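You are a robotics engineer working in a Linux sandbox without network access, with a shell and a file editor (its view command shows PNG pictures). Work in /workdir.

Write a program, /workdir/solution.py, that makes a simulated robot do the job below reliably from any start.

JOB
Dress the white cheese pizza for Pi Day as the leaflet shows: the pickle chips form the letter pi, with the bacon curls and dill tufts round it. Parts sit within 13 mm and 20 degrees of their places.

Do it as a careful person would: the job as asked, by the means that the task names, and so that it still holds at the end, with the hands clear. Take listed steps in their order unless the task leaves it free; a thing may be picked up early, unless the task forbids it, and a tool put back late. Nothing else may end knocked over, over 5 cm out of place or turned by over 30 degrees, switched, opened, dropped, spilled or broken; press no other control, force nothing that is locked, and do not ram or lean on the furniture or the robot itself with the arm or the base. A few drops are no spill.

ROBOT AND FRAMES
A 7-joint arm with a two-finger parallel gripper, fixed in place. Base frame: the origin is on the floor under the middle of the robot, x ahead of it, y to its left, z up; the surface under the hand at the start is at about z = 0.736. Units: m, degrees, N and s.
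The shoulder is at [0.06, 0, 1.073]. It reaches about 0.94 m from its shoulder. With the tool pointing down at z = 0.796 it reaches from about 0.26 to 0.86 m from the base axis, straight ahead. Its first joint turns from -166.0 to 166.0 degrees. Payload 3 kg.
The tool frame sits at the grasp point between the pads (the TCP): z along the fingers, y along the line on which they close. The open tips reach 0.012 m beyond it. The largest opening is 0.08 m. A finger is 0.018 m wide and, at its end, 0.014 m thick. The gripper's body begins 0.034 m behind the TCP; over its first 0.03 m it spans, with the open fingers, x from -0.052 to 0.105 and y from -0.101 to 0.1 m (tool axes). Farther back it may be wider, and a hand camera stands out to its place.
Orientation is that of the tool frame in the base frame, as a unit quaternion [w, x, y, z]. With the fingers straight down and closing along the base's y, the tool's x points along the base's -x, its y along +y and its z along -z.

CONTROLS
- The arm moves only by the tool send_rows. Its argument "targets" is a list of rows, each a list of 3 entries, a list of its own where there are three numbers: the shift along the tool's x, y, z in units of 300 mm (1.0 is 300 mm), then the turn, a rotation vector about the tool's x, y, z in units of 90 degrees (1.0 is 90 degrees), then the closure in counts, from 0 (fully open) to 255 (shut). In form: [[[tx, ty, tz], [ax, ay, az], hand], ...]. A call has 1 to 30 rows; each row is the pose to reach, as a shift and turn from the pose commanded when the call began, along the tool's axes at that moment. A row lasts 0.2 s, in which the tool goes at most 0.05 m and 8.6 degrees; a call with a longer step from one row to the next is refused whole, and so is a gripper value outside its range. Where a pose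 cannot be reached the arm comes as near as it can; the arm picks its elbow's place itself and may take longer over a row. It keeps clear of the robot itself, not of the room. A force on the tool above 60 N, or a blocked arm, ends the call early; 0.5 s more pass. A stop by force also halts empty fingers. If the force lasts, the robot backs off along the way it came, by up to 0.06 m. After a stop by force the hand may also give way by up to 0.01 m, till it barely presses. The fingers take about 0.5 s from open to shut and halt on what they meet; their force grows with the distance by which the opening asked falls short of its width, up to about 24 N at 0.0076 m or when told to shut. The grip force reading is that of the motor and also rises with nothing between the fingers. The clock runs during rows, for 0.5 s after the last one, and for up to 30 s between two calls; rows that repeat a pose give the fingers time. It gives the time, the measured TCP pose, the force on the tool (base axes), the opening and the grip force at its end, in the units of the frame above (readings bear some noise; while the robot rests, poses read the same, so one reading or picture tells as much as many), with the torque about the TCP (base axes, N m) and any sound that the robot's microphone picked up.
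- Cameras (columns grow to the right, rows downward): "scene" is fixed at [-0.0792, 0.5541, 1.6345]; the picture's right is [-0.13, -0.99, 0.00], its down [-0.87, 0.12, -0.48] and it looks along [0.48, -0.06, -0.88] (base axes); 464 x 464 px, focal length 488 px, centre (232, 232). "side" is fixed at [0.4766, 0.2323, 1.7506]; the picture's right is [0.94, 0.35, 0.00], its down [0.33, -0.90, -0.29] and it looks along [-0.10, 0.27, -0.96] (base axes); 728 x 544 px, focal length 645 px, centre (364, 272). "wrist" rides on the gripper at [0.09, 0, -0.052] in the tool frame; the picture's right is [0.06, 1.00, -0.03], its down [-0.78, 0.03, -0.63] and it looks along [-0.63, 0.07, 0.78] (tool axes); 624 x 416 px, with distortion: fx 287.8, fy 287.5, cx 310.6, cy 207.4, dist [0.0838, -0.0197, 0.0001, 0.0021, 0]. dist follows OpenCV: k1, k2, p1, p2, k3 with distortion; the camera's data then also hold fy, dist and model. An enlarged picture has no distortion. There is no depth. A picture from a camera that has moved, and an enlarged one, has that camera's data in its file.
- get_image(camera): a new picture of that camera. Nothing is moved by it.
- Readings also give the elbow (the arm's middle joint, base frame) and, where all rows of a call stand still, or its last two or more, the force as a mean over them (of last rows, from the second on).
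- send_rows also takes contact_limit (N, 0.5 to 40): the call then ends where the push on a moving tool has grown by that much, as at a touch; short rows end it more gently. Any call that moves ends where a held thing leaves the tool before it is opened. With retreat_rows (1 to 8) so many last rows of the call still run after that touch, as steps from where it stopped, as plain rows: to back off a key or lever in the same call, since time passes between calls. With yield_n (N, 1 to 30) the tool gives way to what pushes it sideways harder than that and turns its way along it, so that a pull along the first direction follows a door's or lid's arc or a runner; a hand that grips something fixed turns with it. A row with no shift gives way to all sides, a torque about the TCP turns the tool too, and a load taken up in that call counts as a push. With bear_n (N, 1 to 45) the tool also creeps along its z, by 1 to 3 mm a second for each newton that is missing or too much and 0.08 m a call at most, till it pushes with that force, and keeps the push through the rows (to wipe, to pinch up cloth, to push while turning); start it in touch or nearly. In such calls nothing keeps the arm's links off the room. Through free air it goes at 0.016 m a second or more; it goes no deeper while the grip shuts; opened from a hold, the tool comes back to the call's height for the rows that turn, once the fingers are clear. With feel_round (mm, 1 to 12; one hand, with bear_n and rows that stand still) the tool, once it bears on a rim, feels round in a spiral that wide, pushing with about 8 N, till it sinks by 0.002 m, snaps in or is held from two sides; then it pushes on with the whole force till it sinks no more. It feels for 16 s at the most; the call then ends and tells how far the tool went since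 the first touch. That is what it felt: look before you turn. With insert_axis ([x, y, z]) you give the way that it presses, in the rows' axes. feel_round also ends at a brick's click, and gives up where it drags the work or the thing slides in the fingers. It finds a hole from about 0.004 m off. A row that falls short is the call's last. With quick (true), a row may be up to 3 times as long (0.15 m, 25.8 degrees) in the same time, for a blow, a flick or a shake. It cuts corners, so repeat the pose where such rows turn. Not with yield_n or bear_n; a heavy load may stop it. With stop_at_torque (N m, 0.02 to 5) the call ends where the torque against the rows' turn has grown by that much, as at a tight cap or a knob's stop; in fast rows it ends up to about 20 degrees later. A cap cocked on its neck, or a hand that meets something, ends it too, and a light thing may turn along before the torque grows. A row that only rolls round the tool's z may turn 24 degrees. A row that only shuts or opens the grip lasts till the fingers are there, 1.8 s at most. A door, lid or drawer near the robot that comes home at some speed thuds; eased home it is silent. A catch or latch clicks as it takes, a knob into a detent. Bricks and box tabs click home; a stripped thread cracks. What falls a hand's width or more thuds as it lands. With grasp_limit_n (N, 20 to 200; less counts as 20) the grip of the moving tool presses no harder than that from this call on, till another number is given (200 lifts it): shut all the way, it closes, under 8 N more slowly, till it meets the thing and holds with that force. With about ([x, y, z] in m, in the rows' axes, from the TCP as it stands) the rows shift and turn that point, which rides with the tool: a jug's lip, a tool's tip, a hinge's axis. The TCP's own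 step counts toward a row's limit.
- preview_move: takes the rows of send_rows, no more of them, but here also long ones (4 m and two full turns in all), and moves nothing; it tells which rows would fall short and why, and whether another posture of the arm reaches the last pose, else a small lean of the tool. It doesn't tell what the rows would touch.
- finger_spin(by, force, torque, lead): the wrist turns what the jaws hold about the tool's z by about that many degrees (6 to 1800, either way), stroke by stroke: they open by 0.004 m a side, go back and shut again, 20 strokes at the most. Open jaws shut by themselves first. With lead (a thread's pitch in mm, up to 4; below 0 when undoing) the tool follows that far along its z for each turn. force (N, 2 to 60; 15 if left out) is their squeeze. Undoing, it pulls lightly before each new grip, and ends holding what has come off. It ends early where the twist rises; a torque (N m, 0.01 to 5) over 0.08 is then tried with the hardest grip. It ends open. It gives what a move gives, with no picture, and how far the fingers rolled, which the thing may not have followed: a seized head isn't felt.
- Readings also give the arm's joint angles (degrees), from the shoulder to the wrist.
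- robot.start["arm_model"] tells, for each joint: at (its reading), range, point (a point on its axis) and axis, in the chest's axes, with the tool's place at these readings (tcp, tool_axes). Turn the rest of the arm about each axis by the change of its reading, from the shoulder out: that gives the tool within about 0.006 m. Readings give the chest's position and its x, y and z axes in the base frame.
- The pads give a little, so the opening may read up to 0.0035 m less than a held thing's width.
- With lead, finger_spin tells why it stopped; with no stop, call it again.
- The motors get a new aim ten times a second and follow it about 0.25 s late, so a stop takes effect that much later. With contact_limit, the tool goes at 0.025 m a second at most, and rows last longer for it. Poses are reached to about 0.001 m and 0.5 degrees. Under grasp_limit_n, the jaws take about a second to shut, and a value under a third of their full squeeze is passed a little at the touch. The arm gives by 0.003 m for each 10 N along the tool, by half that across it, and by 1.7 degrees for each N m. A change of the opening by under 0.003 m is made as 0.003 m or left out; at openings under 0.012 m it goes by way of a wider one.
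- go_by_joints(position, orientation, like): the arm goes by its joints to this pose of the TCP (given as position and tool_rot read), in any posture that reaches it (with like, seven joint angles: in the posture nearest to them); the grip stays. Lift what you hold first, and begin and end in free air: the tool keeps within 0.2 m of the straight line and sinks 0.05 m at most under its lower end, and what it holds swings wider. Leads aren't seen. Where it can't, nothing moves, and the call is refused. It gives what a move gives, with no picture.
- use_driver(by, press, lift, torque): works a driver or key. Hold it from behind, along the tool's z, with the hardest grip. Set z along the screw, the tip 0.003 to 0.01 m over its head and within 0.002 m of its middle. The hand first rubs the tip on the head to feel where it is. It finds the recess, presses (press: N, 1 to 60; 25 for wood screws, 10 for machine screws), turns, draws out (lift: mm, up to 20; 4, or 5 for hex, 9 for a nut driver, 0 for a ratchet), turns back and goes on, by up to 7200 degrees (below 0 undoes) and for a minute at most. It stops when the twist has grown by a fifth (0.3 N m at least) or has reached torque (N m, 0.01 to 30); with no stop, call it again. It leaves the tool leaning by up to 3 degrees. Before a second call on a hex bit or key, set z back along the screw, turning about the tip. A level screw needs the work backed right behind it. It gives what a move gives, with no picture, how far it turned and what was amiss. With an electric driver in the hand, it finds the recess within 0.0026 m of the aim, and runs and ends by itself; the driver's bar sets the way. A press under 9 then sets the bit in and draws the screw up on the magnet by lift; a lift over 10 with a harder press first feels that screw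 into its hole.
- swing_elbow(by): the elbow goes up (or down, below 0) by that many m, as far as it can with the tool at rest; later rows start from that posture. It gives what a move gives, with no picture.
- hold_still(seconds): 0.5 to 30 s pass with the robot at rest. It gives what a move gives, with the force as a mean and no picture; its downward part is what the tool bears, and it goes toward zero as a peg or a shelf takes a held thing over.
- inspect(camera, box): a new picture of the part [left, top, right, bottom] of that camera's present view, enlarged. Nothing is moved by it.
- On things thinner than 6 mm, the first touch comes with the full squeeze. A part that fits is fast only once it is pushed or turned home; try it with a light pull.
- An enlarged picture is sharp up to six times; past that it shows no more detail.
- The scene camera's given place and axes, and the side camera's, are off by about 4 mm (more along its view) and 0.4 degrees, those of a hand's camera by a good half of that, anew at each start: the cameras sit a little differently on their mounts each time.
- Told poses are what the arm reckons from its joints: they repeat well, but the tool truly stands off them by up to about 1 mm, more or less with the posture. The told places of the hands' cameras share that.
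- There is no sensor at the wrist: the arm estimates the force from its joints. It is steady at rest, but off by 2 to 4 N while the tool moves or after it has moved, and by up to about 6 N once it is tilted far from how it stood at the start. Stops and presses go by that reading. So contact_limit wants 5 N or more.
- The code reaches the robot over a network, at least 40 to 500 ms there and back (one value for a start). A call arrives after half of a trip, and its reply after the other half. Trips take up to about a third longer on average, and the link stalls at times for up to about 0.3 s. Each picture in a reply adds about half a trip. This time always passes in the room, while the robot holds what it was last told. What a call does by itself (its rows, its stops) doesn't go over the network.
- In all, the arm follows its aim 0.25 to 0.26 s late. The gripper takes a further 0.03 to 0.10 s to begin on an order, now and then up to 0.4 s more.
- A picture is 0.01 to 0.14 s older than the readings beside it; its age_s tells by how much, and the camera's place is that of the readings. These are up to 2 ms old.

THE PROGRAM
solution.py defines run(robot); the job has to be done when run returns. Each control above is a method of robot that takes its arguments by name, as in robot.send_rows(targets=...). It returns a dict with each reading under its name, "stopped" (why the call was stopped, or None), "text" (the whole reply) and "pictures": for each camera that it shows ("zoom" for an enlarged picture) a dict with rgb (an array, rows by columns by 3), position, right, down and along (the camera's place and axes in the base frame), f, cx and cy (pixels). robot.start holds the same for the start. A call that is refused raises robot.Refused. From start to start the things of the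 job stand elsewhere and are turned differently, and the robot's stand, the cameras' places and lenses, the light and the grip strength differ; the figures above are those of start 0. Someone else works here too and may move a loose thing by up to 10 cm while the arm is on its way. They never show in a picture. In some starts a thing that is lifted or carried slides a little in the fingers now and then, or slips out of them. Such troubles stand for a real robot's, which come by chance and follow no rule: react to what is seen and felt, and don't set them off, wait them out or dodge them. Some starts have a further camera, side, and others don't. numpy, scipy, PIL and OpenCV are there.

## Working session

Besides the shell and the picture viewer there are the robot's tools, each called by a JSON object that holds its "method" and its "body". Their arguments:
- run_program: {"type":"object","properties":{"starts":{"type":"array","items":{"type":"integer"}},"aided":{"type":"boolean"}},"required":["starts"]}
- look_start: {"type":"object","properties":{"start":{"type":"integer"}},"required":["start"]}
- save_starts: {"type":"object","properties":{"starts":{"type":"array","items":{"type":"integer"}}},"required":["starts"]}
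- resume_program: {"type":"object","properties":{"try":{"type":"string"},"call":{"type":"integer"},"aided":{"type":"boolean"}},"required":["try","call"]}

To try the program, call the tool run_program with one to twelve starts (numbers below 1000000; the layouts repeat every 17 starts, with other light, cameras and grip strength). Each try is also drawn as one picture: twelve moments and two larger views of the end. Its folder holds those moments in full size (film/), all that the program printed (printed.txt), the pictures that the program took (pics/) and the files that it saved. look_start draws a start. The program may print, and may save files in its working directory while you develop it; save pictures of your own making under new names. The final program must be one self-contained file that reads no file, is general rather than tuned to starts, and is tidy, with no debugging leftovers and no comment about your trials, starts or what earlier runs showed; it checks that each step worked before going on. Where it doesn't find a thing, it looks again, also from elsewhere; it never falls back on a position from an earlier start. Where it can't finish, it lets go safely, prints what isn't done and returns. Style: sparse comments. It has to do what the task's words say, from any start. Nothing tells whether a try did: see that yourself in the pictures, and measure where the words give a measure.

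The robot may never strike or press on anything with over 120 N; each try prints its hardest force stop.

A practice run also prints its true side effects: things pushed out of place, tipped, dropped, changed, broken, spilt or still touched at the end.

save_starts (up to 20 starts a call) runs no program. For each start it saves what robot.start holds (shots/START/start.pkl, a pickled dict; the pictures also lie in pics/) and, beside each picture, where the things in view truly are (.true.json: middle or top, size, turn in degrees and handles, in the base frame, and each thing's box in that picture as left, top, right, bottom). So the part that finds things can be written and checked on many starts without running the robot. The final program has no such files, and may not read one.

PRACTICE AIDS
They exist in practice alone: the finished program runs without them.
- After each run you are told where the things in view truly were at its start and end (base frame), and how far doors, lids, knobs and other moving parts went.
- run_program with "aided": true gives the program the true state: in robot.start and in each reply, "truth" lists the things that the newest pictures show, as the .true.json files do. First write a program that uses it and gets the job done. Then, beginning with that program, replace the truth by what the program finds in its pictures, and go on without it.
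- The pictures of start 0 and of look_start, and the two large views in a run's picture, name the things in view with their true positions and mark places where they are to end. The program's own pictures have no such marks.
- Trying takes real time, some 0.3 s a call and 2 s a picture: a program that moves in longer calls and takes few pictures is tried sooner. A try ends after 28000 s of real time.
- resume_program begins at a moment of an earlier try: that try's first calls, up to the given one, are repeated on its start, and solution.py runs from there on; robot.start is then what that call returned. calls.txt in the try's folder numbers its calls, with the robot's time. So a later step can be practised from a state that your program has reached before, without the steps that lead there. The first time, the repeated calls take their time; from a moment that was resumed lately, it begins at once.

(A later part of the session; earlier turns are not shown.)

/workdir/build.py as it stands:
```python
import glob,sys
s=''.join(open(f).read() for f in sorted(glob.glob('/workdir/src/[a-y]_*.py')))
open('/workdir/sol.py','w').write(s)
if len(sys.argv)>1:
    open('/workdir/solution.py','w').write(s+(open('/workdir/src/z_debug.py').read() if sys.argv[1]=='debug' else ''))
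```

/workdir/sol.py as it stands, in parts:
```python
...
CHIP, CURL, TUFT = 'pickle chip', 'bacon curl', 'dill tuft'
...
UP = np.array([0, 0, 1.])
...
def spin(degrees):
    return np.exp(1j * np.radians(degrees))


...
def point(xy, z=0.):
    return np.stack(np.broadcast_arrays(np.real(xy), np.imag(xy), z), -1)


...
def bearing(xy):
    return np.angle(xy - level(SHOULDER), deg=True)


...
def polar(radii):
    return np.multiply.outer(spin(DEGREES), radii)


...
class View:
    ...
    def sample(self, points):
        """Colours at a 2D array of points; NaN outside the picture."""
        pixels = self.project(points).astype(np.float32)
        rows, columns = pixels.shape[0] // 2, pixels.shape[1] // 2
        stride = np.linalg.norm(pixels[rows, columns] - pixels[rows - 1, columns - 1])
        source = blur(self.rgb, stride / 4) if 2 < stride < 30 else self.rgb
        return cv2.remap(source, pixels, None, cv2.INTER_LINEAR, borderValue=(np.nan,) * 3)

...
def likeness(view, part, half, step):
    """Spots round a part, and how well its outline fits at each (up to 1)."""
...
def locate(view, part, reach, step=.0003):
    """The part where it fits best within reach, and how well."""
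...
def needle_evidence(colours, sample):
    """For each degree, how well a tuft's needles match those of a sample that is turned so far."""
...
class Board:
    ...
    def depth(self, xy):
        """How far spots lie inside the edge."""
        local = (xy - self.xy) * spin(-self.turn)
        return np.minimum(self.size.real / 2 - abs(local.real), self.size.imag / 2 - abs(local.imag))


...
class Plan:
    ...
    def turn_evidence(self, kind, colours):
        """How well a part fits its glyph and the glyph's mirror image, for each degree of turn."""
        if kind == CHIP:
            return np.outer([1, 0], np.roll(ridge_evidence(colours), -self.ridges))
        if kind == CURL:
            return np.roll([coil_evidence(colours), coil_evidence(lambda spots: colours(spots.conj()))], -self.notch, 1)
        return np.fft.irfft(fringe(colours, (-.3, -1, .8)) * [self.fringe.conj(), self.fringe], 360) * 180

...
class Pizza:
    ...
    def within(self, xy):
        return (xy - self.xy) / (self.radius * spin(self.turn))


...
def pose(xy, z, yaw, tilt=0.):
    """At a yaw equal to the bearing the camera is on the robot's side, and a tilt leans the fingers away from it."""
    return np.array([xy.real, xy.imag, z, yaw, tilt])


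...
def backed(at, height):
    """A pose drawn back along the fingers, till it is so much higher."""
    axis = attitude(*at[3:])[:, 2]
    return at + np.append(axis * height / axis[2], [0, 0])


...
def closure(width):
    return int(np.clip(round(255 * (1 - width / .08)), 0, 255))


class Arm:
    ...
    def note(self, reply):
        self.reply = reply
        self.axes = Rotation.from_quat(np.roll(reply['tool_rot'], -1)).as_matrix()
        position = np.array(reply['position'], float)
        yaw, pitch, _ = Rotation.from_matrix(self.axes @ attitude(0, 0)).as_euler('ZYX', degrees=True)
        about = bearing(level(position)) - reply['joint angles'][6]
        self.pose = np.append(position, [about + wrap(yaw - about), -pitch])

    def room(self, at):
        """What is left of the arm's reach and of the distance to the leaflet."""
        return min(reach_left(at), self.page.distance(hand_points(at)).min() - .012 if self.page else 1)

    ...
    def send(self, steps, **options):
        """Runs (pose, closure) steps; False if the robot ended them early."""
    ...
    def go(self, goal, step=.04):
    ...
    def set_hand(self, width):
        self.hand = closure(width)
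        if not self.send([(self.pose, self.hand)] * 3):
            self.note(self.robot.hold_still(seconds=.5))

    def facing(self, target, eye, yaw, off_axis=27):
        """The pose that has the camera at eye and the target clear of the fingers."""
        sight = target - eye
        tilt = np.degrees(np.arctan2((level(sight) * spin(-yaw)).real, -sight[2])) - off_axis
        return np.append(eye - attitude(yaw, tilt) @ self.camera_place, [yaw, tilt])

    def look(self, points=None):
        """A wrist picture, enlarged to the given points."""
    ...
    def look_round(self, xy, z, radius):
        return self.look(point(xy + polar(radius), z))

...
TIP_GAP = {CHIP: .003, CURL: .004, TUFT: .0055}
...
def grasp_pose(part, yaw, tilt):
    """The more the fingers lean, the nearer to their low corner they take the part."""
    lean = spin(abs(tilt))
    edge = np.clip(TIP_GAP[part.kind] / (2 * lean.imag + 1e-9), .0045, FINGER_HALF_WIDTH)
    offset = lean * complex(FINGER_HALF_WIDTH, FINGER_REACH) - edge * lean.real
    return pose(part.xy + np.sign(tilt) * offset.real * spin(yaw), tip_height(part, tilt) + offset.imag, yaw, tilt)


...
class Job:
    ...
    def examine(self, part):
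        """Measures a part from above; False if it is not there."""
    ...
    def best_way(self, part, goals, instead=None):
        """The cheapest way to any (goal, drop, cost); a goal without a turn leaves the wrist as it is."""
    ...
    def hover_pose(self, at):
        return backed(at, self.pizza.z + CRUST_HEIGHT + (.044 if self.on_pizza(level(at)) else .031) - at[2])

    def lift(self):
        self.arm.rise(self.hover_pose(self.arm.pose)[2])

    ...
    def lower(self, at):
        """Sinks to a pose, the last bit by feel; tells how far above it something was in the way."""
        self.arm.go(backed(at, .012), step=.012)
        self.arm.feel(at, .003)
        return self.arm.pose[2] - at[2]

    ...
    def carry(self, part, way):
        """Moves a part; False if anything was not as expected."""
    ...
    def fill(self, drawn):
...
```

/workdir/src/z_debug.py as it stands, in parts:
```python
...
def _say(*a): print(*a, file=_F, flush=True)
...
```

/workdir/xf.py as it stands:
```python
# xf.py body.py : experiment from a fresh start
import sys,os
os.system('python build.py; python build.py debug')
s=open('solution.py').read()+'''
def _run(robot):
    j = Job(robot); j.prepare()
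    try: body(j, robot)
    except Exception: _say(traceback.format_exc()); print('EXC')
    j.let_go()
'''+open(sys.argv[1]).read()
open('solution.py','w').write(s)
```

```bash
cd /workdir && for r in runs/066*; do echo $r; grep -h '^X' $r/trace.txt | cut -c3- | tr '\n' ';'; echo; done
```

```text
runs/066_start86
27 45.6 0 5.5 1.6 1.710 8.6 1.710 8.8 1.710 9.5 -1.3 -0.5 -1 0.70;29 42.9 1 5.5 1.4 1.710 20.3 1.710 19.6 1.710 19.4 -1.2 -1.1 -2 0.64;31 40.2 0 3.5 1.6 1.609 0.0 1.609 0.1 1.609 0.0 -7.1 6.5 999 0.13;40 46.8 1 3.5 1.4 1.710 22.5 1.710 22.5 1.710 22.0 0.3 1.2 4 0.66;42 39.1 0 1.5 1.6 1.710 10.0 1.710 10.4 1.710 10.6 -0.9 -1.7 -2 0.64;44 45.6 0 1.5 1.4 1.710 20.8 1.710 20.9 1.551 10.8 -1.8 -5.0 -2 0.58;46 43.3 0 5.5 1.6 1.727 9.9 1.727 10.2 1.567 0.1 -3.4 5.5 -1 0.68;48 41.1 0 5.5 1.4 1.727 25.7 1.727 25.5 1.727 26.0 1.7 -0.1 -8 0.65;50 40.3 0 3.5 1.6 1.752 11.6 1.752 11.7 1.752 11.3 -4.3 -0.3 -11 0.65;52 39.8 0 3.5 1.4 1.525 11.5 1.525 10.7 1.525 10.8 1.2 -6.7 999 0.35;55 41.0 0 1.5 1.6 1.752 10.8 1.752 10.1 1.752 10.4 -3.1 0.3 -8 0.64;57 41.8 0 1.5 1.4 1.551 10.4 1.551 10.9 1.551 10.2 -2.0 -5.3 -4 0.45;59 38.5 0 5.5 1.6 1.727 10.8 1.727 10.4 1.727 10.6 2.0 0.3 -2 0.69;61 47.1 0 5.5 1.4 1.710 25.2 1.710 24.8 1.710 25.3 -2.0 -0.9 3 0.65;63 44.7 0 3.5 1.6 1.727 7.1 1.727 7.5 1.727 7.0 -2.0 -0.9 1 0.64;65 50.2 0 3.5 1.4 1.710 20.2 1.710 20.5 1.710 20.5 -0.7 -0.8 5 0.62;67 49.2 0 1.5 1.6 1.752 9.9 1.752 9.8 1.752 9.5 -3.7 0.2 1 0.60;69 49.8 0 1.5 1.4 1.727 25.7 1.727 26.2 1.710 24.2 -1.0 1.5 5 0.66;71 44.2 0 5.5 1.6 1.710 6.9 1.710 6.4 1.710 6.8 -1.8 -0.5 0 0.61;73 42.1 0 5.5 1.4 1.551 8.7 1.551 8.5 1.551 7.8 -2.3 -3.8 -6 0.61;75 49.9 1 3.5 1.6 1.752 7.0 1.752 7.5 1.752 7.5 3.2 0.6 2 0.66;77 46.4 1 3.5 1.4 1.710 20.8 1.710 20.6 1.710 20.3 1.6 1.4 3 0.68;79 38.4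 0 1.5 1.6 1.567 0.0 1.567 0.1 1.567 0.0 7.2 7.9 999 0.19;82 40.6 0 1.5 1.4 1.391 0.1 1.391 0.2 1.391 0.2 6.0 -11.2 12 0.37;84 50.7 1 5.5 1.6 1.626 0.1 1.626 0.4 1.626 0.0 3.3 6.0 5 0.67;86 49.6 0 5.5 1.4 1.727 22.3 1.727 22.2 1.727 22.8 -0.3 0.5 2 0.64;88 50.9 0 3.5 1.6 1.752 10.0 1.752 10.2 1.752 10.3 -3.2 -0.8 3 0.62;90 40.7 0 3.5 1.4 1.710 20.1 1.710 20.3 1.710 19.6 -2.3 -1.1 -4 0.62;92 44.4 0 1.5 1.6 1.727 9.7 1.727 9.5 1.727 9.8 -0.7 -1.8 0 0.62;94 39.9 0 1.5 1.4 1.752 23.6 1.752 23.5 1.752 23.1 0.7 0.9 -12 0.64;96 49.6 0 5.5 1.6 1.752 9.8 1.752 10.5 1.752 9.8 0.8 -0.1 1 0.63;98 50.4 0 5.5 1.4 1.727 25.7 1.727 25.2 1.727 25.5 -4.2 0.0 2 0.57;100 39.2 1 3.5 1.6 1.752 7.7 1.752 8.0 1.752 7.2 -0.4 1.0 -8 0.64;102 42.3 0 3.5 1.4 1.710 20.5 1.710 20.5 1.525 10.2 2.4 -5.4 -9 0.60;104 49.4 1 1.5 1.6 1.752 7.8 1.752 7.3 1.752 7.3 -1.1 0.8 1 0.67;106 44.7 0 1.5 1.4 1.710 25.0 1.710 25.2 1.710 24.8 -1.4 -0.6 1 0.64;108 44.6 0 5.5 1.6 1.710 8.9 1.710 8.7 1.710 8.4 -2.5 -0.5 -1 0.61;110 45.7 1 5.5 1.4 1.710 24.5 1.710 24.9 1.710 25.3 -0.1 0.3 2 0.70;112 39.7 1 3.5 1.6 1.752 10.6 1.752 11.0 1.752 10.9 4.3 1.5 -7 0.62;114 46.1 1 3.5 1.4 1.710 21.1 1.710 19.7 1.710 20.0 -1.1 -0.7 2 0.68;116 50.2 0 1.5 1.6 1.752 9.2 1.752 8.7 1.752 9.2 -2.7 -0.1 2 0.62;118 50.6 0 1.5 1.4 1.525 10.8 1.525 11.1 1.525 10.3 -1.4 3.6 999 0.32;121 48.4 1 5.5 1.6 1.752 8.1 1.752 8.4 1.752 7.9 1.6 1.1 1 0.68;123 44.5 0 5.5 1.4 1.710 20.2 1.710 20.3 1.710 20.1 -2.6 -0.8 0 0.65;125 42.5 1 3.5 1.6 1.727 6.4 1.727 6.8 1.727 6.3 1.0 1.6 -1 0.64;127 48.6 1 3.5 1.4 1.710 21.5 1.710 21.1 1.710 20.5 -1.1 -1.6 2 0.61;129 42.9 1 1.5 1.6 1.752 10.7 1.752 10.2 1.752 10.4 -2.3 1.2 -4 0.62;131 40.8 1 1.5 1.4 1.752 26.5 1.752 26.1 1.752 25.6 5.6 0.4 -9 0.69;133 39.6 1 5.5 1.6 1.752 7.6 1.752 7.8 1.752 7.8 -1.1 -0.0 -7 0.70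;135 48.3 1 5.5 1.4 1.710 20.0 1.710 20.1 1.693 19.0 0.7 -1.0 1 0.68;137 44.5 1 3.5 1.6 1.727 7.1 1.727 7.0 1.727 7.3 -1.6 0.6 1 0.68;139 45.7 1 3.5 1.4 1.710 20.8 1.710 21.0 1.710 20.8 0.5 -1.1 1 0.70;141 47.6 1 1.5 1.6 1.752 7.8 1.727 8.1 1.710 6.9 1.0 0.9 2 0.70;143 50.0 1 1.5 1.4 1.727 25.5 1.727 26.4 1.727 25.7 3.5 0.8 1 0.69;145 47.2 0 5.5 1.6 1.727 7.5 1.727 7.7 1.727 7.8 0.3 0.9 3 0.68;147 49.8 1 5.5 1.4 1.710 20.3 1.710 20.2 1.710 20.3 0.5 0.8 2 0.71;149 46.4 1 3.5 1.6 1.727 6.6 1.727 6.4 1.727 6.3 1.3 0.1 2 0.69;151 50.8 0 3.5 1.4 1.710 20.3 1.710 20.1 1.710 20.1 -2.0 -1.1 4 0.67;153 45.1 0 1.5 1.6 1.727 10.4 1.727 9.8 1.727 10.4 -0.8 -1.6 1 0.69;155 41.7 1 1.5 1.4 1.727 26.2 1.727 25.5 1.727 26.0 1.7 1.1 -6 0.71;157 47.0 0 5.5 1.6 1.710 8.3 1.710 8.8 1.710 8.0 -1.0 -0.4 3 0.66;159 40.0 1 5.5 1.4 1.710 20.1 1.710 19.8 1.710 20.4 -0.1 1.1 -3 0.66;161 44.7 1 3.5 1.6 1.727 9.5 1.727 9.1 1.727 9.5 1.4 1.2 1 0.70;163 48.9 0 3.5 1.4 1.710 20.9 1.710 20.4 1.710 20.8 -1.3 -0.1 3 0.69;165 43.3 0 1.5 1.6 1.727 7.4 1.727 7.8 1.727 7.7 -2.5 -0.5 -2 0.68;167 48.4 1 1.5 1.4 1.710 20.6 1.710 20.5 1.551 10.3 1.5 -4.3 3 0.56;169 50.4 0 5.5 1.6 1.752 8.3 1.752 8.1 1.752 9.1 -2.0 1.6 2 0.67;171 38.9 1 5.5 1.4 1.727 25.0 1.727 25.4 1.727 24.7 5.4 -0.4 -13 0.67;173 47.6 1 3.5 1.6 1.710 9.4 1.710 9.0 1.710 9.8 1.1 2.3 2 0.74;175 40.1 0 3.5 1.4 1.525 10.4 1.525 10.5 1.525 10.4 4.5 -5.5 -7 0.68;177 47.7 0 1.5 1.6 1.752 7.4 1.752 7.4 1.752 7.6 -2.9 -0.6 1 0.68;179 45.2 1 1.5 1.4 1.710 20.4 1.710 20.6 1.710 20.4 1.2 -1.3 -1 0.68;181 42.2 0 5.5 1.6 1.752 7.4 1.752 7.3 1.752 7.2 -3.2 -0.5 -3 0.69;183 46.3 1 5.5 1.4 1.710 20.2 1.710 20.0 1.710 19.4 -0.2 0.6 1 0.70;185 49.9 1 3.5 1.6 1.752 9.7 1.752 9.6 1.752 9.5 1.6 0.1 2 0.71;187 49.6 1 3.5 1.4 1.710 24.6 1.710 24.7 1.710 24.4 0.5 1.5 5 0.68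;189 44.8 1 1.5 1.6 1.727 8.1 1.727 8.6 1.727 8.2 2.7 1.4 0 0.69;191 44.1 1 1.5 1.4 1.551 9.1 1.551 8.7 1.551 9.1 -0.3 -4.0 -1 0.70;193 48.6 1 5.5 1.6 1.752 6.1 1.752 6.9 1.752 6.7 -1.0 1.6 1 0.70;195 41.5 1 5.5 1.4 1.752 23.6 1.752 23.6 1.752 23.8 2.5 1.6 -9 0.69;197 39.0 1 3.5 1.6 1.626 1.0 1.626 0.4 1.626 0.7 5.1 -1.6 -7 0.68;199 48.9 1 3.5 1.4 1.710 20.7 1.710 20.2 1.710 20.3 1.8 0.3 3 0.68;201 39.4 1 1.5 1.6 1.752 10.7 1.752 10.8 1.752 11.1 -1.6 1.2 -8 0.67;203 44.1 1 1.5 1.4 1.710 20.9 1.710 20.7 1.710 20.8 -2.0 -0.5 -4 0.69;205 42.8 1 5.5 1.6 1.752 11.1 1.752 10.4 1.710 7.6 1.8 2.0 -3 0.72;207 48.3 0 5.5 1.4 1.710 19.6 1.710 19.4 1.710 19.8 -2.0 -1.4 2 0.69;209 49.4 0 3.5 1.6 1.752 8.0 1.752 8.4 1.752 8.4 -2.8 -0.0 3 0.70;211 43.9 0 3.5 1.4 1.551 10.4 1.551 10.5 1.551 10.5 -2.3 5.8 -2 0.64;213 38.6 1 1.5 1.6 1.769 11.3 1.769 11.5 1.769 11.2 4.9 0.7 -9 0.68;215 46.3 0 1.5 1.4 1.710 20.8 1.710 20.1 1.710 20.2 -1.3 -0.2 1 0.72;
runs/066_start90
27 50.2 1 5.5 1.6 1.756 4.3 1.756 4.9 1.756 4.1 -2.4 1.5 0 0.75;29 42.7 0 5.5 1.4 1.733 14.3 1.733 14.6 1.733 14.2 -0.7 -0.1 0 0.70;31 49.4 0 3.5 1.6 1.756 5.0 1.756 5.8 1.756 5.1 2.9 -0.6 1 0.67;33 39.5 1 3.5 1.4 1.725 14.5 1.725 14.3 1.725 14.8 -0.0 1.7 -3 0.70;35 49.1 0 1.5 1.6 1.756 6.5 1.756 6.7 1.756 6.1 -3.7 0.1 -0 0.71;37 50.9 1 1.5 1.4 1.756 15.7 1.756 16.0 1.756 14.9 4.1 -1.1 0 0.72;39 47.3 1 5.5 1.6 1.756 5.6 1.756 6.4 1.748 6.8 -2.2 0.1 -0 0.73;41 47.5 0 5.5 1.4 1.733 14.2 1.733 14.6 1.733 15.0 3.0 0.3 1 0.65;43 38.4 1 3.5 1.6 1.733 3.8 1.733 3.7 1.733 4.0 0.9 0.2 -2 0.75;45 44.2 0 3.5 1.4 1.733 14.6 1.733 14.8 1.733 14.2 -1.4 -0.7 2 0.74;47 40.4 1 1.5 1.6 1.772 4.5 1.772 4.2 1.772 4.5 -0.0 -1.2 1 0.73;49 43.2 1 1.5 1.4 1.733 14.6 1.733 14.3 1.733 14.6 0.2 -0.2 -0 0.71;51 45.7 0 5.5 1.6 1.748 5.9 1.748 6.2 1.748 6.3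 -1.0 -0.3 3 0.71;53 44.8 0 5.5 1.4 1.733 14.5 1.733 14.4 1.733 14.4 0.2 1.5 4 0.67;55 43.5 0 3.5 1.6 1.733 6.4 1.733 5.6 1.733 5.4 -1.0 -0.4 2 0.69;57 44.4 0 3.5 1.4 1.733 14.2 1.733 14.7 1.717 13.7 -1.3 -0.3 -0 0.74;59 43.9 0 1.5 1.6 1.748 5.2 1.748 5.7 1.748 5.7 -1.0 0.7 3 0.69;61 50.7 0 1.5 1.4 1.748 14.5 1.748 14.6 1.748 14.8 4.0 -0.3 0 0.67;63 41.2 0 5.5 1.6 1.748 5.9 1.733 5.7 1.733 5.7 0.4 0.1 0 0.67;65 39.4 0 5.5 1.4 1.733 14.9 1.733 14.3 1.733 15.0 -0.3 -0.6 -4 0.70;67 41.5 0 3.5 1.6 1.733 5.2 1.733 5.5 1.733 5.6 0.2 -0.2 -3 0.67;69 45.9 0 3.5 1.4 1.733 14.6 1.733 14.7 1.733 14.0 -1.6 -0.1 3 0.68;71 48.3 1 1.5 1.6 1.756 6.7 1.756 6.8 1.733 6.0 0.2 0.6 3 0.71;73 42.8 1 1.5 1.4 1.733 14.6 1.733 14.0 1.733 14.2 -0.5 -0.5 1 0.70;75 39.4 1 5.5 1.6 1.733 5.7 1.733 5.8 1.733 6.3 -0.0 0.0 -3 0.71;77 50.4 1 5.5 1.4 1.756 13.9 1.756 14.5 1.756 14.1 3.8 1.0 3 0.69;79 48.2 1 3.5 1.6 1.756 4.7 1.756 4.4 1.756 4.0 -3.2 1.5 0 0.69;81 49.7 1 3.5 1.4 1.748 14.0 1.748 14.4 1.748 14.4 6.1 0.7 0 0.69;83 41.8 1 1.5 1.6 1.748 6.8 1.748 7.1 1.733 6.8 0.7 2.1 1 0.74;85 44.6 1 1.5 1.4 1.733 14.9 1.733 14.3 1.733 13.8 2.1 -0.1 3 0.67;87 45.9 1 5.5 1.6 1.748 6.6 1.748 5.9 1.748 5.9 -0.7 -0.0 4 0.74;89 39.8 1 5.5 1.4 1.733 14.5 1.733 14.3 1.733 14.2 1.4 0.9 -4 0.72;91 41.1 1 3.5 1.6 1.733 3.8 1.733 3.7 1.733 3.7 0.9 0.4 -0 0.68;93 39.6 1 3.5 1.4 1.725 14.3 1.725 13.5 1.725 14.0 1.2 -0.3 -2 0.70;95 42.5 1 1.5 1.6 1.756 7.0 1.756 6.9 1.756 7.2 1.5 1.6 2 0.70;97 46.7 1 1.5 1.4 1.733 14.5 1.733 14.3 1.733 14.6 -1.2 0.3 3 0.68;99 49.5 0 5.5 1.6 1.756 5.6 1.756 5.4 1.756 6.0 -3.2 0.1 0 0.65;101 41.5 1 5.5 1.4 1.733 14.2 1.733 15.0 1.733 14.7 0.1 -0.8 -2 0.68;103 39.9 1 3.5 1.6 1.733 4.1 1.733 4.0 1.733 4.3 -0.8 1.4 -4 0.66;105 44.7 1 3.5 1.4 1.733 14.8 1.733 14.4 1.733 14.6 0.3 -0.8 2 0.69;107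 45.6 1 1.5 1.6 1.748 5.3 1.748 5.7 1.748 5.6 -0.8 0.4 3 0.68;109 45.1 0 1.5 1.4 1.733 12.9 1.733 13.5 1.733 13.5 -0.5 0.7 3 0.69;111 38.0 1 5.5 1.6 1.605 1.4 1.605 0.5 1.605 0.8 2.1 -1.2 -8 0.70;113 40.8 0 5.5 1.4 1.701 11.3 1.701 10.7 1.725 12.7 -2.0 -1.1 -4 0.69;115 45.3 0 3.5 1.6 1.748 5.9 1.748 6.5 1.748 6.8 -0.1 1.5 3 0.67;117 44.0 1 3.5 1.4 1.733 13.7 1.733 13.5 1.733 13.1 2.3 1.9 2 0.71;119 44.1 1 1.5 1.6 1.733 6.3 1.733 5.8 1.733 6.7 0.6 0.2 2 0.68;121 39.1 1 1.5 1.4 1.558 6.2 1.566 5.8 1.566 6.3 6.9 -1.1 -16 0.71;123 38.1 1 5.5 1.6 1.590 0.7 1.590 0.1 1.590 0.5 -1.9 2.5 -10 0.69;125 43.3 1 5.5 1.4 1.733 14.1 1.733 14.6 1.733 14.2 -0.8 1.2 1 0.63;127 41.5 1 3.5 1.6 1.733 5.2 1.733 4.7 1.733 5.7 0.4 1.9 -0 0.69;129 41.4 1 3.5 1.4 1.725 14.8 1.725 14.4 1.725 14.4 0.1 -0.7 -1 0.70;131 42.3 1 1.5 1.6 1.748 5.5 1.748 5.9 1.748 5.9 1.1 0.5 0 0.71;133 40.6 1 1.5 1.4 1.725 14.4 1.725 14.7 1.717 14.1 -0.1 -0.8 -1 0.68;135 50.1 1 5.5 1.6 1.756 6.4 1.756 6.5 1.756 6.6 4.7 -0.2 -0 0.69;137 42.8 1 5.5 1.4 1.701 12.8 1.701 12.3 1.701 12.5 -1.6 -0.9 -4 0.64;139 50.5 1 3.5 1.6 1.772 4.8 1.772 4.8 1.756 4.8 -0.9 -0.9 3 0.66;141 38.7 1 3.5 1.4 1.725 14.1 1.725 15.3 1.725 15.3 2.4 -0.3 -5 0.65;143 48.6 1 1.5 1.6 1.748 4.7 1.756 5.3 1.748 5.3 -1.7 0.1 2 0.66;145 48.2 1 1.5 1.4 1.733 14.8 1.733 15.1 1.733 14.7 -3.5 1.0 1 0.67;147 48.9 1 5.5 1.6 1.756 6.5 1.756 6.5 1.756 7.1 -2.1 0.3 1 0.65;149 47.5 0 5.5 1.4 1.748 14.1 1.748 14.1 1.748 14.4 -1.4 -0.5 2 0.69;151 40.1 0 3.5 1.6 1.733 3.8 1.725 5.7 1.725 6.3 2.4 0.2 -3 0.70;153 41.6 0 3.5 1.4 1.725 14.5 1.725 15.1 1.725 14.6 0.6 -1.2 -3 0.67;155 47.1 1 1.5 1.6 1.748 6.3 1.748 6.6 1.748 6.0 -0.3 0.6 1 0.65;157 44.3 1 1.5 1.4 1.733 14.5 1.733 14.0 1.733 14.5 0.0 0.0 3 0.66;159 48.6 1 5.5 1.6 1.756 4.5 1.756 4.3 1.756 4.4 2.5 -0.7 0 0.73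;161 39.8 1 5.5 1.4 1.725 13.9 1.725 13.7 1.717 12.7 1.3 -2.6 -3 0.68;163 50.6 1 3.5 1.6 1.772 6.9 1.772 6.5 1.772 6.4 -3.7 1.6 -1 0.68;165 49.8 1 3.5 1.4 1.748 14.4 1.748 14.2 1.748 14.4 -5.3 1.6 0 0.70;167 47.3 1 1.5 1.6 1.748 6.6 1.748 7.1 1.733 5.9 0.5 0.5 2 0.73;169 47.1 1 1.5 1.4 1.733 15.0 1.733 15.2 1.733 14.7 0.5 1.0 -1 0.68;171 40.0 1 5.5 1.6 1.733 5.0 1.733 5.0 1.733 5.1 -0.5 1.1 -2 0.66;173 46.6 1 5.5 1.4 1.748 14.4 1.748 14.4 1.733 14.5 -1.8 0.1 0 0.71;175 45.5 1 3.5 1.6 1.748 3.9 1.748 4.7 1.748 4.5 0.1 2.2 2 0.64;177 50.6 1 3.5 1.4 1.748 15.0 1.748 14.6 1.748 15.2 -4.6 1.3 -0 0.64;179 43.0 1 1.5 1.6 1.733 6.9 1.733 6.7 1.733 6.7 -0.4 0.9 1 0.71;181 47.0 1 1.5 1.4 1.733 13.6 1.733 14.2 1.733 13.5 0.7 0.6 0 0.66;183 44.7 1 5.5 1.6 1.748 5.3 1.748 5.4 1.748 5.6 0.8 1.6 3 0.68;185 47.7 1 5.5 1.4 1.748 14.8 1.748 14.4 1.748 14.8 0.1 0.4 1 0.68;187 40.8 1 3.5 1.6 1.733 4.6 1.733 5.2 1.733 5.3 -0.7 0.5 -1 0.74;189 45.4 1 3.5 1.4 1.733 14.5 1.733 14.1 1.733 14.5 1.8 1.8 2 0.70;191 40.0 1 1.5 1.6 1.733 3.4 1.733 4.1 1.733 4.6 0.0 0.0 -4 0.69;193 47.2 1 1.5 1.4 1.733 13.9 1.733 14.8 1.733 14.7 -0.6 1.4 2 0.71;195 44.8 1 5.5 1.6 1.748 6.5 1.748 6.7 1.748 6.5 -0.0 1.5 1 0.74;197 50.2 0 5.5 1.4 1.748 13.7 1.748 14.0 1.748 14.2 -1.8 1.3 -1 0.73;199 39.7 1 3.5 1.6 1.756 6.3 1.748 6.0 1.748 6.3 0.1 1.3 -1 0.72;201 44.8 1 3.5 1.4 1.733 14.3 1.733 13.3 1.733 14.2 0.2 -0.3 3 0.73;203 39.2 0 1.5 1.6 1.733 5.0 1.733 5.0 1.725 4.5 -1.7 -1.3 -4 0.72;205 43.0 1 1.5 1.4 1.733 14.7 1.733 14.1 1.733 14.5 -0.6 0.2 1 0.71;
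runs/066_start94
28 38.7 1 5.5 1.6 1.794 9.1 1.794 8.9 1.794 9.3 2.2 1.2 -1 0.68;30 42.8 1 5.5 1.4 1.759 22.0 1.759 21.3 1.759 21.5 1.6 -0.7 1 0.67;32 46.8 1 3.5 1.6 1.794 10.8 1.794 10.2 1.794 10.5 0.5 0.7 1 0.46;34 47.8 1 3.5 1.4 1.723 20.7 1.723 20.7 1.723 20.3 3.9 -0.7 0 0.74;36 40.7 1 1.5 1.6 1.759 10.3 1.759 10.0 1.759 10.0 0.5 0.6 -1 0.73;38 49.0 1 1.5 1.4 1.759 24.2 1.759 24.4 1.759 24.2 0.5 -0.4 3 0.67;40 48.2 1 5.5 1.6 1.794 10.8 1.794 10.9 1.794 10.4 0.2 1.2 2 0.66;42 48.6 1 5.5 1.4 1.759 23.4 1.759 23.4 1.759 23.9 1.1 1.4 3 0.77;44 44.7 1 3.5 1.6 1.794 10.9 1.794 9.8 1.794 10.6 1.5 0.1 3 0.74;46 38.9 1 3.5 1.4 1.794 23.7 1.794 23.3 1.794 23.7 -0.7 0.4 2 0.70;48 43.6 1 1.5 1.6 1.794 9.6 1.794 10.9 1.794 10.8 0.3 -0.0 2 0.74;50 44.7 1 1.5 1.4 1.759 23.3 1.759 24.0 1.759 23.4 2.0 -1.6 3 0.71;52 50.0 1 5.5 1.6 1.794 8.2 1.794 8.3 1.794 8.0 -1.5 1.0 -1 0.41;54 38.4 1 5.5 1.4 1.723 23.4 1.723 24.0 1.723 22.9 -2.7 -0.1 2 0.61;56 49.8 1 3.5 1.6 1.794 8.8 1.794 9.2 1.794 8.8 -1.8 0.8 0 0.37;58 48.5 1 3.5 1.4 1.697 18.2 1.697 19.0 1.697 19.0 2.5 -1.1 2 0.68;60 46.4 1 1.5 1.6 1.794 10.0 1.794 9.4 1.794 10.5 0.9 1.2 1 0.70;62 50.7 1 1.5 1.4 1.759 23.7 1.759 24.4 1.759 23.8 0.2 0.4 1 0.63;64 44.4 1 5.5 1.6 1.794 10.7 1.794 10.1 1.794 10.3 0.5 1.9 1 0.58;66 41.5 0 5.5 1.4 1.759 23.2 1.759 23.5 1.759 24.1 -1.8 -0.6 -2 0.69;68 43.5 1 3.5 1.6 1.759 7.9 1.759 8.4 1.759 7.2 0.6 -1.5 -2 0.71;70 44.6 1 3.5 1.4 1.759 23.9 1.759 24.4 1.759 23.4 0.5 0.4 0 0.69;72 45.2 0 1.5 1.6 1.759 10.3 1.759 10.6 1.759 10.2 -0.7 0.1 1 0.67;74 43.5 0 1.5 1.4 1.759 21.8 1.759 22.6 1.759 21.5 -1.8 0.4 3 0.70;76 43.0 1 5.5 1.6 1.794 10.0 1.794 10.2 1.759 7.7 0.4 0.2 -1 0.55;78 47.2 0 5.5 1.4 1.759 24.0 1.759 23.6 1.759 24.0 -1.8 -0.4 0 0.59;80 49.3 0 3.5 1.6 1.794 10.9 1.794 10.7 1.794 10.5 -2.4 -0.1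 2 0.65;82 38.3 1 3.5 1.4 1.723 23.6 1.723 23.9 1.723 23.8 1.5 0.3 -5 0.58;84 50.9 1 1.5 1.6 1.794 8.8 1.794 9.3 1.794 8.9 0.3 -1.2 1 0.67;86 50.4 1 1.5 1.4 1.759 23.6 1.759 24.3 1.759 24.2 -1.5 0.5 1 0.44;88 44.2 1 5.5 1.6 1.759 8.3 1.759 7.8 1.759 8.5 1.9 -1.3 -2 0.66;90 41.5 0 5.5 1.4 1.759 24.3 1.759 23.9 1.759 23.7 -1.2 0.2 0 0.71;92 45.8 0 3.5 1.6 1.759 10.2 1.794 10.2 1.794 10.1 0.6 0.1 0 0.69;94 45.2 1 3.5 1.4 1.759 22.3 1.759 22.2 1.759 21.6 2.1 0.3 0 0.66;96 39.0 0 1.5 1.6 1.759 8.5 1.759 8.6 1.759 8.3 -2.2 0.9 -3 0.61;98 38.1 0 1.5 1.4 1.794 24.4 1.794 24.0 1.794 24.0 -2.3 0.0 2 0.66;100 45.8 0 5.5 1.6 1.794 9.4 1.794 9.4 1.759 7.9 -1.9 0.5 2 0.71;102 38.8 0 5.5 1.4 1.759 23.8 1.759 23.9 1.723 22.5 0.0 1.3 -4 0.59;104 43.3 0 3.5 1.6 1.759 9.9 1.759 10.0 1.759 9.9 -1.2 -2.1 -3 0.73;106 39.8 0 3.5 1.4 1.759 23.8 1.759 23.6 1.759 23.8 -0.7 -1.7 -3 0.76;108 42.9 0 1.5 1.6 1.759 10.5 1.759 10.7 1.759 10.0 -1.2 -0.1 1 0.69;110 39.5 0 1.5 1.4 1.794 23.3 1.794 23.4 1.794 24.1 -2.5 -0.2 3 0.67;112 46.0 0 5.5 1.6 1.794 10.1 1.794 10.4 1.794 10.2 -3.0 -0.4 1 0.69;114 44.5 0 5.5 1.4 1.759 24.1 1.759 24.0 1.759 24.2 -0.6 0.2 2 0.71;116 43.0 0 3.5 1.6 1.794 9.0 1.794 9.2 1.794 8.9 -0.6 0.2 3 0.71;118 48.9 0 3.5 1.4 1.759 24.1 1.759 24.5 1.759 24.0 -3.3 0.3 999 0.35;121 45.8 0 1.5 1.6 1.759 10.4 1.759 9.8 1.759 9.7 2.7 0.4 3 0.70;123 42.5 0 1.5 1.4 1.759 22.7 1.759 22.4 1.759 21.8 -1.2 0.3 2 0.66;125 43.4 0 5.5 1.6 1.794 9.6 1.794 9.1 1.794 8.8 -0.4 -0.1 1 0.75;127 41.8 0 5.5 1.4 1.759 23.6 1.759 23.8 1.759 23.9 -0.2 0.2 -0 0.72;129 44.1 0 3.5 1.6 1.794 11.7 1.794 11.5 1.794 11.3 -2.3 -2.8 1 0.70;131 43.1 0 3.5 1.4 1.759 23.7 1.759 23.9 1.759 24.0 -2.6 -0.1 -1 0.70;133 46.3 0 1.5 1.6 1.794 10.2 1.794 10.0 1.794 9.8 -2.7 0.0 1 0.44;135 41.3 0 1.5 1.4 1.563 11.5 1.563 11.8 1.563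 11.5 -2.9 -3.9 999 0.25;138 44.2 0 5.5 1.6 1.794 8.6 1.794 8.0 1.794 8.6 -2.0 -0.5 3 0.71;140 44.7 0 5.5 1.4 1.759 23.9 1.759 24.1 1.759 24.7 -2.0 0.8 3 0.70;142 50.5 0 3.5 1.6 1.794 10.2 1.794 9.9 1.794 10.2 -3.2 -0.7 1 0.71;144 42.4 0 3.5 1.4 1.759 23.3 1.759 23.5 1.759 23.8 -2.1 0.0 2 0.68;146 40.7 0 1.5 1.6 1.794 8.9 1.759 9.2 1.759 8.5 -1.6 1.2 -1 0.70;148 50.4 0 1.5 1.4 1.759 24.8 1.759 24.4 1.759 23.9 3.0 -0.4 2 0.71;150 47.5 0 5.5 1.6 1.794 10.8 1.794 10.7 1.794 10.2 2.1 0.0 139 0.38;152 39.4 1 5.5 1.4 1.341 0.3 1.341 0.1 1.341 0.1 7.8 7.7 -149 0.45;154 48.5 0 3.5 1.6 1.759 10.6 1.759 10.2 1.759 10.4 0.6 -0.0 1 0.60;156 50.0 0 3.5 1.4 1.723 23.8 1.723 23.9 1.723 24.1 -0.5 2.1 4 0.68;158 43.2 0 1.5 1.6 1.759 10.2 1.759 10.4 1.759 9.8 -0.9 -0.3 2 0.71;160 48.5 0 1.5 1.4 1.759 22.7 1.759 22.5 1.759 21.8 1.3 -0.7 -0 0.41;162 50.4 0 5.5 1.6 1.759 9.0 1.759 9.0 1.723 8.9 -0.9 -1.5 6 0.59;164 41.6 0 5.5 1.4 1.723 23.4 1.723 23.7 1.723 23.4 -4.9 -1.7 -2 0.65;166 40.5 0 3.5 1.6 1.794 10.6 1.794 10.5 1.794 10.7 -1.7 -0.7 -1 0.69;168 46.1 0 3.5 1.4 1.759 23.7 1.759 23.9 1.759 23.8 -0.6 0.3 0 0.59;170 48.6 0 1.5 1.6 1.794 9.4 1.794 9.0 1.794 9.2 -2.2 -0.4 0 0.71;172 41.0 0 1.5 1.4 1.759 21.4 1.759 21.2 1.759 21.8 0.1 -0.3 -3 0.70;174 50.4 0 5.5 1.6 1.794 11.4 1.794 11.4 1.794 10.6 -2.4 -0.3 -0 0.46;176 47.2 0 5.5 1.4 1.723 21.0 1.723 21.1 1.723 21.3 -0.0 2.3 2 0.72;178 45.3 0 3.5 1.6 1.794 10.6 1.794 10.5 1.794 11.0 -1.4 -0.9 1 0.70;180 42.1 0 3.5 1.4 1.723 23.8 1.723 23.7 1.723 23.9 -0.2 1.2 -1 0.70;182 42.0 0 1.5 1.6 1.759 10.7 1.759 10.0 1.759 10.6 -0.7 0.6 -1 0.70;184 49.3 0 1.5 1.4 1.759 24.3 1.759 23.9 1.759 24.7 0.8 -0.5 1 0.63;186 43.3 0 5.5 1.6 1.794 9.8 1.794 10.0 1.759 10.1 -1.5 -0.5 2 0.69;188 41.1 0 5.5 1.4 1.794 24.3 1.794 23.4 1.759 22.6 -1.5 1.1 -3 0.68;190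 38.0 1 3.5 1.6 1.599 0.3 1.599 0.3 1.599 0.1 8.7 0.5 999 0.35;200 45.7 0 3.5 1.4 1.723 20.5 1.723 20.8 1.723 20.3 -6.1 2.5 2 0.64;202 42.7 0 1.5 1.6 1.759 9.9 1.759 9.7 1.759 9.9 -0.8 0.7 -1 0.70;204 47.1 0 1.5 1.4 1.759 23.9 1.759 23.8 1.759 24.2 -0.1 -0.6 1 0.68;206 41.0 1 5.5 1.6 1.794 11.1 1.794 10.9 1.794 11.2 1.1 0.7 2 0.70;208 49.8 0 5.5 1.4 1.759 22.4 1.759 22.5 1.759 22.4 -2.7 0.1 2 0.68;210 48.6 1 3.5 1.6 1.794 10.6 1.794 10.2 1.794 9.8 -2.5 0.4 1 0.46;212 40.3 0 3.5 1.4 1.723 23.1 1.723 23.0 1.723 23.4 3.3 -0.9 999 0.35;215 45.8 0 1.5 1.6 1.759 8.6 1.759 7.8 1.759 7.9 -2.5 -0.1 2 0.68;217 45.8 0 1.5 1.4 1.759 21.8 1.759 21.6 1.759 22.7 0.2 1.2 1 0.67;
```

```bash
cd /workdir && cat > x14.py <<'E'
def topview(j, part, board, done):
    a = j.arm; a.hand = 0
    for _ in range(3):
        a.go(a.facing(part.middle, part.middle + .17 * UP, bearing(part.xy) + 135, 14))
        v = a.look_round(part.xy, part.z, .11); sp, ft = likeness(v, part, .09, .0008)
        for o in done: ft[abs(sp - o.xy) < .015] = -1
        ft[abs(j.pizza.within(sp)) < 1.1] = -1
        seen = replace(part, xy=sp.flat[ft.argmax()])
        if ft.max() < .4: return 0, None
        off = abs(seen.xy - part.xy); part.xy = seen.xy
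        if off < .03: break
    v = a.look_round(part.xy, part.z, .036); _LOG[-2]['rgb'] = None
    seen, fit = locate(v, part, .005); part.xy = seen.xy
    top = lambda s, xy=seen.xy: v.sample(point(xy + part.radius * s, part.z + .5 * part.height))
    ev = j.plan.turn_evidence(TUFT, top); nd = needle_evidence(top, j.plan.first_tuft)
    return fit, (ev[0].max(), ev[0].argmax(), ev[1].max(), ev[1].argmax(), nd.max(), nd.argmax())
def body(j, robot):
    a = j.arm; rng = np.random.default_rng(int(j.pizza.radius * 1e6)); k = 0
    for d in j.steps:
        if d.kind == CHIP: j.fill(d)
    board = max(j.boards, key=lambda b: abs(b.size)); home = board.xy - .02 * spin(bearing(board.xy)); done = []
    for part in sorted((p for p in j.parts if p.kind == TUFT), key=lambda p: abs(p.xy)):
        TIP_GAP[TUFT] = .0055
        j.examine(part)
        j.carry(part, j.best_way(part, [(replace(part, xy=home, z=j.board_z, turn=None), 0, 0)]))
        TIP_GAP[TUFT] = .001
        fit, ev = topview(j, part, board, done)
        while k < 48 and ev and board.depth(part.xy) > .015:
            k += 1
            push = float(rng.choice([0, .012]))
            yaw = bearing(home) + rng.uniform(0, 180); before = ev
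            a.hand = closure(2 * part.radius + .008); a.grip_limit = 20; at = grasp_pose(part, yaw, 0)
            if a.room(at) < -.005: break
            a.go(j.hover_pose(at)); short = j.lower(at); ws = []
            s = lambda: ws.extend([f"{a.reply['width']/part.radius:.2f}", f"{a.reply['grip_force']:.0f}", f"{a.reply['contact_force'][2]:.0f}"])
            a.set_hand(.4 * part.radius); a.note(robot.hold_still(seconds=1)); s()
            a.go(backed(at, .005)); a.note(robot.hold_still(seconds=1)); s()
            j.lift(); s(); a.look(a.pose[:3] + point(polar(.03), -.008)); hv = len(_LOG) - 1
            if a.reply['width'] > .7 * part.radius:
                part.xy = home
                at = grasp_pose(replace(part, z=part.z + .002), yaw, 0)
                a.go(j.hover_pose(at)); j.lower(at)
                if push:
                    w = a.reply['width']; at = a.pose
                    a.send([(at + pose(f * push * 1j * spin(yaw), f * .006, 0), closure(w + .0032 * n)) for n, f in enumerate(np.linspace(0, 1, 7)[1:], 1) for _ in range(2)])
                a.set_hand(2 * part.radius + .014); j.lift()
            else: a.set_hand(.04)
            old = part.xy
            fit, ev = topview(j, part, board, done)
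            _say('X', hv, len(_LOG) - 1, f'{yaw:.0f}', int(push * 1e3), *ws, f'{abs(part.xy-old)*1e3 if ev else 999:.0f}', *np.round(before, 2), *np.round(ev or [0] * 6, 2))
        done.append(part)
        if k >= 48: break
E
python xf.py x14.py
```

```text
(no output)
```

{"method": "run_program", "body": {"starts": [86,90,94], "aided": true}}

```text
start 86: the program ran to its end; ended at 1784 s after 1165 calls; force stops 0; side effects: none; picture: runs/072_start86/film.png
truly, at the start (base frame, m): pickle chip middle [0.249, 0.598, 0.759], turned -31.0 degrees; pickle chip middle [0.204, 0.628, 0.759], turned -78.0 degrees; pickle chip middle [0.161, 0.659, 0.759], turned 161.0 degrees; pickle chip middle [0.122, 0.691, 0.759], turned -132.0 degrees; pickle chip middle [0.281, 0.643, 0.759], turned 107.0 degrees; pickle chip middle [0.238, 0.671, 0.759], turned -39.0 degrees; pickle chip middle [0.194, 0.702, 0.759], turned -16.0 degrees; pickle chip middle [0.152, 0.737, 0.759], turned 167.0 degrees; pickle chip middle [0.313, 0.685, 0.759], turned -135.0 degrees; pickle chip middle [0.271, 0.716, 0.759], turned 150.0 degrees; pickle chip middle [0.226, 0.745, 0.759], turned -35.0 degrees; pickle chip middle [0.183, 0.778, 0.759], turned -99.0 degrees; pickle chip middle [0.344, 0.727, 0.759], turned -163.0 degrees; bacon curl middle [0.595, 0.25, 0.762], turned -27.0 degrees; bacon curl middle [0.635, 0.25, 0.762], turned -61.0 degrees; bacon curl middle [0.705, 0.317, 0.762], turned 167.0 degrees
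truly, at the end (base frame, m): pickle chip middle [0.491, 0.587, 0.779], turned -95.0 degrees; pickle chip middle [0.515, 0.562, 0.779], turned -94.0 degrees; pickle chip middle [0.398, 0.454, 0.779], turned 79.0 degrees; pickle chip middle [0.419, 0.55, 0.779], turned -95.0 degrees; pickle chip middle [0.411, 0.482, 0.779], turned 85.0 degrees; pickle chip middle [0.447, 0.541, 0.779], turned -96.0 degrees; pickle chip middle [0.504, 0.504, 0.779], turned -95.0 degrees; pickle chip middle [0.499, 0.444, 0.779], turned 85.0 degrees; pickle chip middle [0.503, 0.473, 0.779], turned -91.0 degrees; pickle chip middle [0.509, 0.533, 0.779], turned 86.0 degrees; pickle chip middle [0.472, 0.481, 0.779], turned -95.0 degrees; pickle chip middle [0.478, 0.535, 0.779], turned -94.0 degrees; pickle chip middle [0.442, 0.483, 0.779], turned -94.0 degrees; bacon curl middle [0.595, 0.25, 0.762], turned -27.0 degrees; bacon curl middle [0.635, 0.25, 0.762], turned -61.0 degrees; bacon curl middle [0.705, 0.317, 0.762], turned 167.0 degrees

start 90: the program ran to its end; ended at 547 s after 382 calls; force stops 0; side effects: pi dill is folded or crumpled; pi dill is still touched; picture: runs/072_start90/film.png
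truly, at the start (base frame, m): pickle chip middle [0.27, 0.586, 0.745], turned -28.0 degrees; pickle chip middle [0.215, 0.619, 0.745], turned -75.0 degrees; pickle chip middle [0.164, 0.652, 0.745], turned 164.0 degrees; pickle chip middle [0.116, 0.687, 0.745], turned -129.0 degrees; pickle chip middle [0.304, 0.64, 0.745], turned 110.0 degrees; pickle chip middle [0.253, 0.671, 0.745], turned -36.0 degrees; pickle chip middle [0.2, 0.704, 0.745], turned -13.0 degrees; pickle chip middle [0.149, 0.742, 0.745], turned 170.0 degrees; pickle chip middle [0.339, 0.692, 0.745], turned -132.0 degrees; pickle chip middle [0.288, 0.725, 0.745], turned 153.0 degrees; pickle chip middle [0.234, 0.756, 0.745], turned -32.0 degrees; pickle chip middle [0.182, 0.792, 0.745], turned -96.0 degrees; pickle chip middle [0.373, 0.742, 0.745], turned -160.0 degrees; bacon curl middle [0.665, 0.337, 0.747], turned -137.0 degrees; bacon curl middle [0.716, 0.375, 0.747], turned 151.0 degrees; bacon curl middle [0.785, 0.417, 0.747], turned -129.0 degrees
truly, at the end (base frame, m): pickle chip middle [0.421, 0.582, 0.765], turned -14.0 degrees; pickle chip middle [0.451, 0.605, 0.765], turned -11.0 degrees; pickle chip middle [0.546, 0.462, 0.765], turned 165.0 degrees; pickle chip middle [0.574, 0.567, 0.765], turned 167.0 degrees; pickle chip middle [0.519, 0.481, 0.765], turned 166.0 degrees; pickle chip middle [0.51, 0.582, 0.765], turned -15.0 degrees; pickle chip middle [0.542, 0.575, 0.765], turned -14.0 degrees; pickle chip middle [0.449, 0.502, 0.765], turned 166.0 degrees; pickle chip middle [0.481, 0.592, 0.765], turned 166.0 degrees; pickle chip middle [0.464, 0.53, 0.765], turned 166.0 degrees; pickle chip middle [0.523, 0.514, 0.765], turned -15.0 degrees; pickle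 chip middle [0.475, 0.561, 0.765], turned 166.0 degrees; pickle chip middle [0.53, 0.546, 0.765], turned 166.0 degrees; bacon curl middle [0.665, 0.337, 0.747], turned -137.0 degrees; bacon curl middle [0.716, 0.375, 0.747], turned 150.0 degrees; bacon curl middle [0.785, 0.417, 0.747], turned -129.0 degrees
EXC

start 94: the program ran to its end; ended at 1169 s after 823 calls; force stops 0; side effects: pi dill is folded or crumpled; pi dill is still touched; picture: runs/072_start94/film.png
truly, at the start (base frame, m): pickle chip middle [0.283, 0.511, 0.751], turned -41.0 degrees; pickle chip middle [0.243, 0.55, 0.751], turned -89.0 degrees; pickle chip middle [0.207, 0.588, 0.751], turned 151.0 degrees; pickle chip middle [0.173, 0.628, 0.751], turned -142.0 degrees; pickle chip middle [0.323, 0.55, 0.751], turned 96.0 degrees; pickle chip middle [0.285, 0.586, 0.751], turned -49.0 degrees; pickle chip middle [0.247, 0.625, 0.751], turned -27.0 degrees; pickle chip middle [0.212, 0.668, 0.751], turned 156.0 degrees; pickle chip middle [0.363, 0.586, 0.751], turned -145.0 degrees; pickle chip middle [0.327, 0.625, 0.751], turned 140.0 degrees; pickle chip middle [0.287, 0.663, 0.751], turned -46.0 degrees; pickle chip middle [0.25, 0.703, 0.751], turned -110.0 degrees; pickle chip middle [0.402, 0.622, 0.751], turned -173.0 degrees; bacon curl middle [0.751, 0.191, 0.753], turned 19.0 degrees; bacon curl middle [0.778, 0.285, 0.753], turned 137.0 degrees; bacon curl middle [0.773, 0.324, 0.753], turned -8.0 degrees
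truly, at the end (base frame, m): pickle chip middle [0.635, 0.505, 0.77], turned -109.0 degrees; pickle chip middle [0.651, 0.475, 0.77], turned -108.0 degrees; pickle chip middle [0.519, 0.4, 0.77], turned 70.0 degrees; pickle chip middle [0.584, 0.469, 0.77], turned -111.0 degrees; pickle chip middle [0.537, 0.427, 0.77], turned 73.0 degrees; pickle chip middle [0.56, 0.486, 0.77], turned -108.0 degrees; pickle chip middle [0.641, 0.451, 0.77], turned -109.0 degrees; pickle chip middle [0.595, 0.408, 0.77], turned -107.0 degrees; pickle chip middle [0.621, 0.396, 0.77], turned -107.0 degrees; pickle chip middle [0.631, 0.423, 0.77], turned 73.0 degrees; pickle chip middle [0.612, 0.368, 0.77], turned -108.0 degrees; pickle chip middle [0.566, 0.417, 0.77], turned -107.0 degrees; pickle chip middle [0.612, 0.458, 0.77], turned -108.0 degrees; bacon curl middle [0.751, 0.191, 0.753], turned 19.0 degrees; bacon curl middle [0.778, 0.285, 0.753], turned 137.0 degrees; bacon curl middle [0.773, 0.324, 0.753], turned -8.0 degrees
EXC
```

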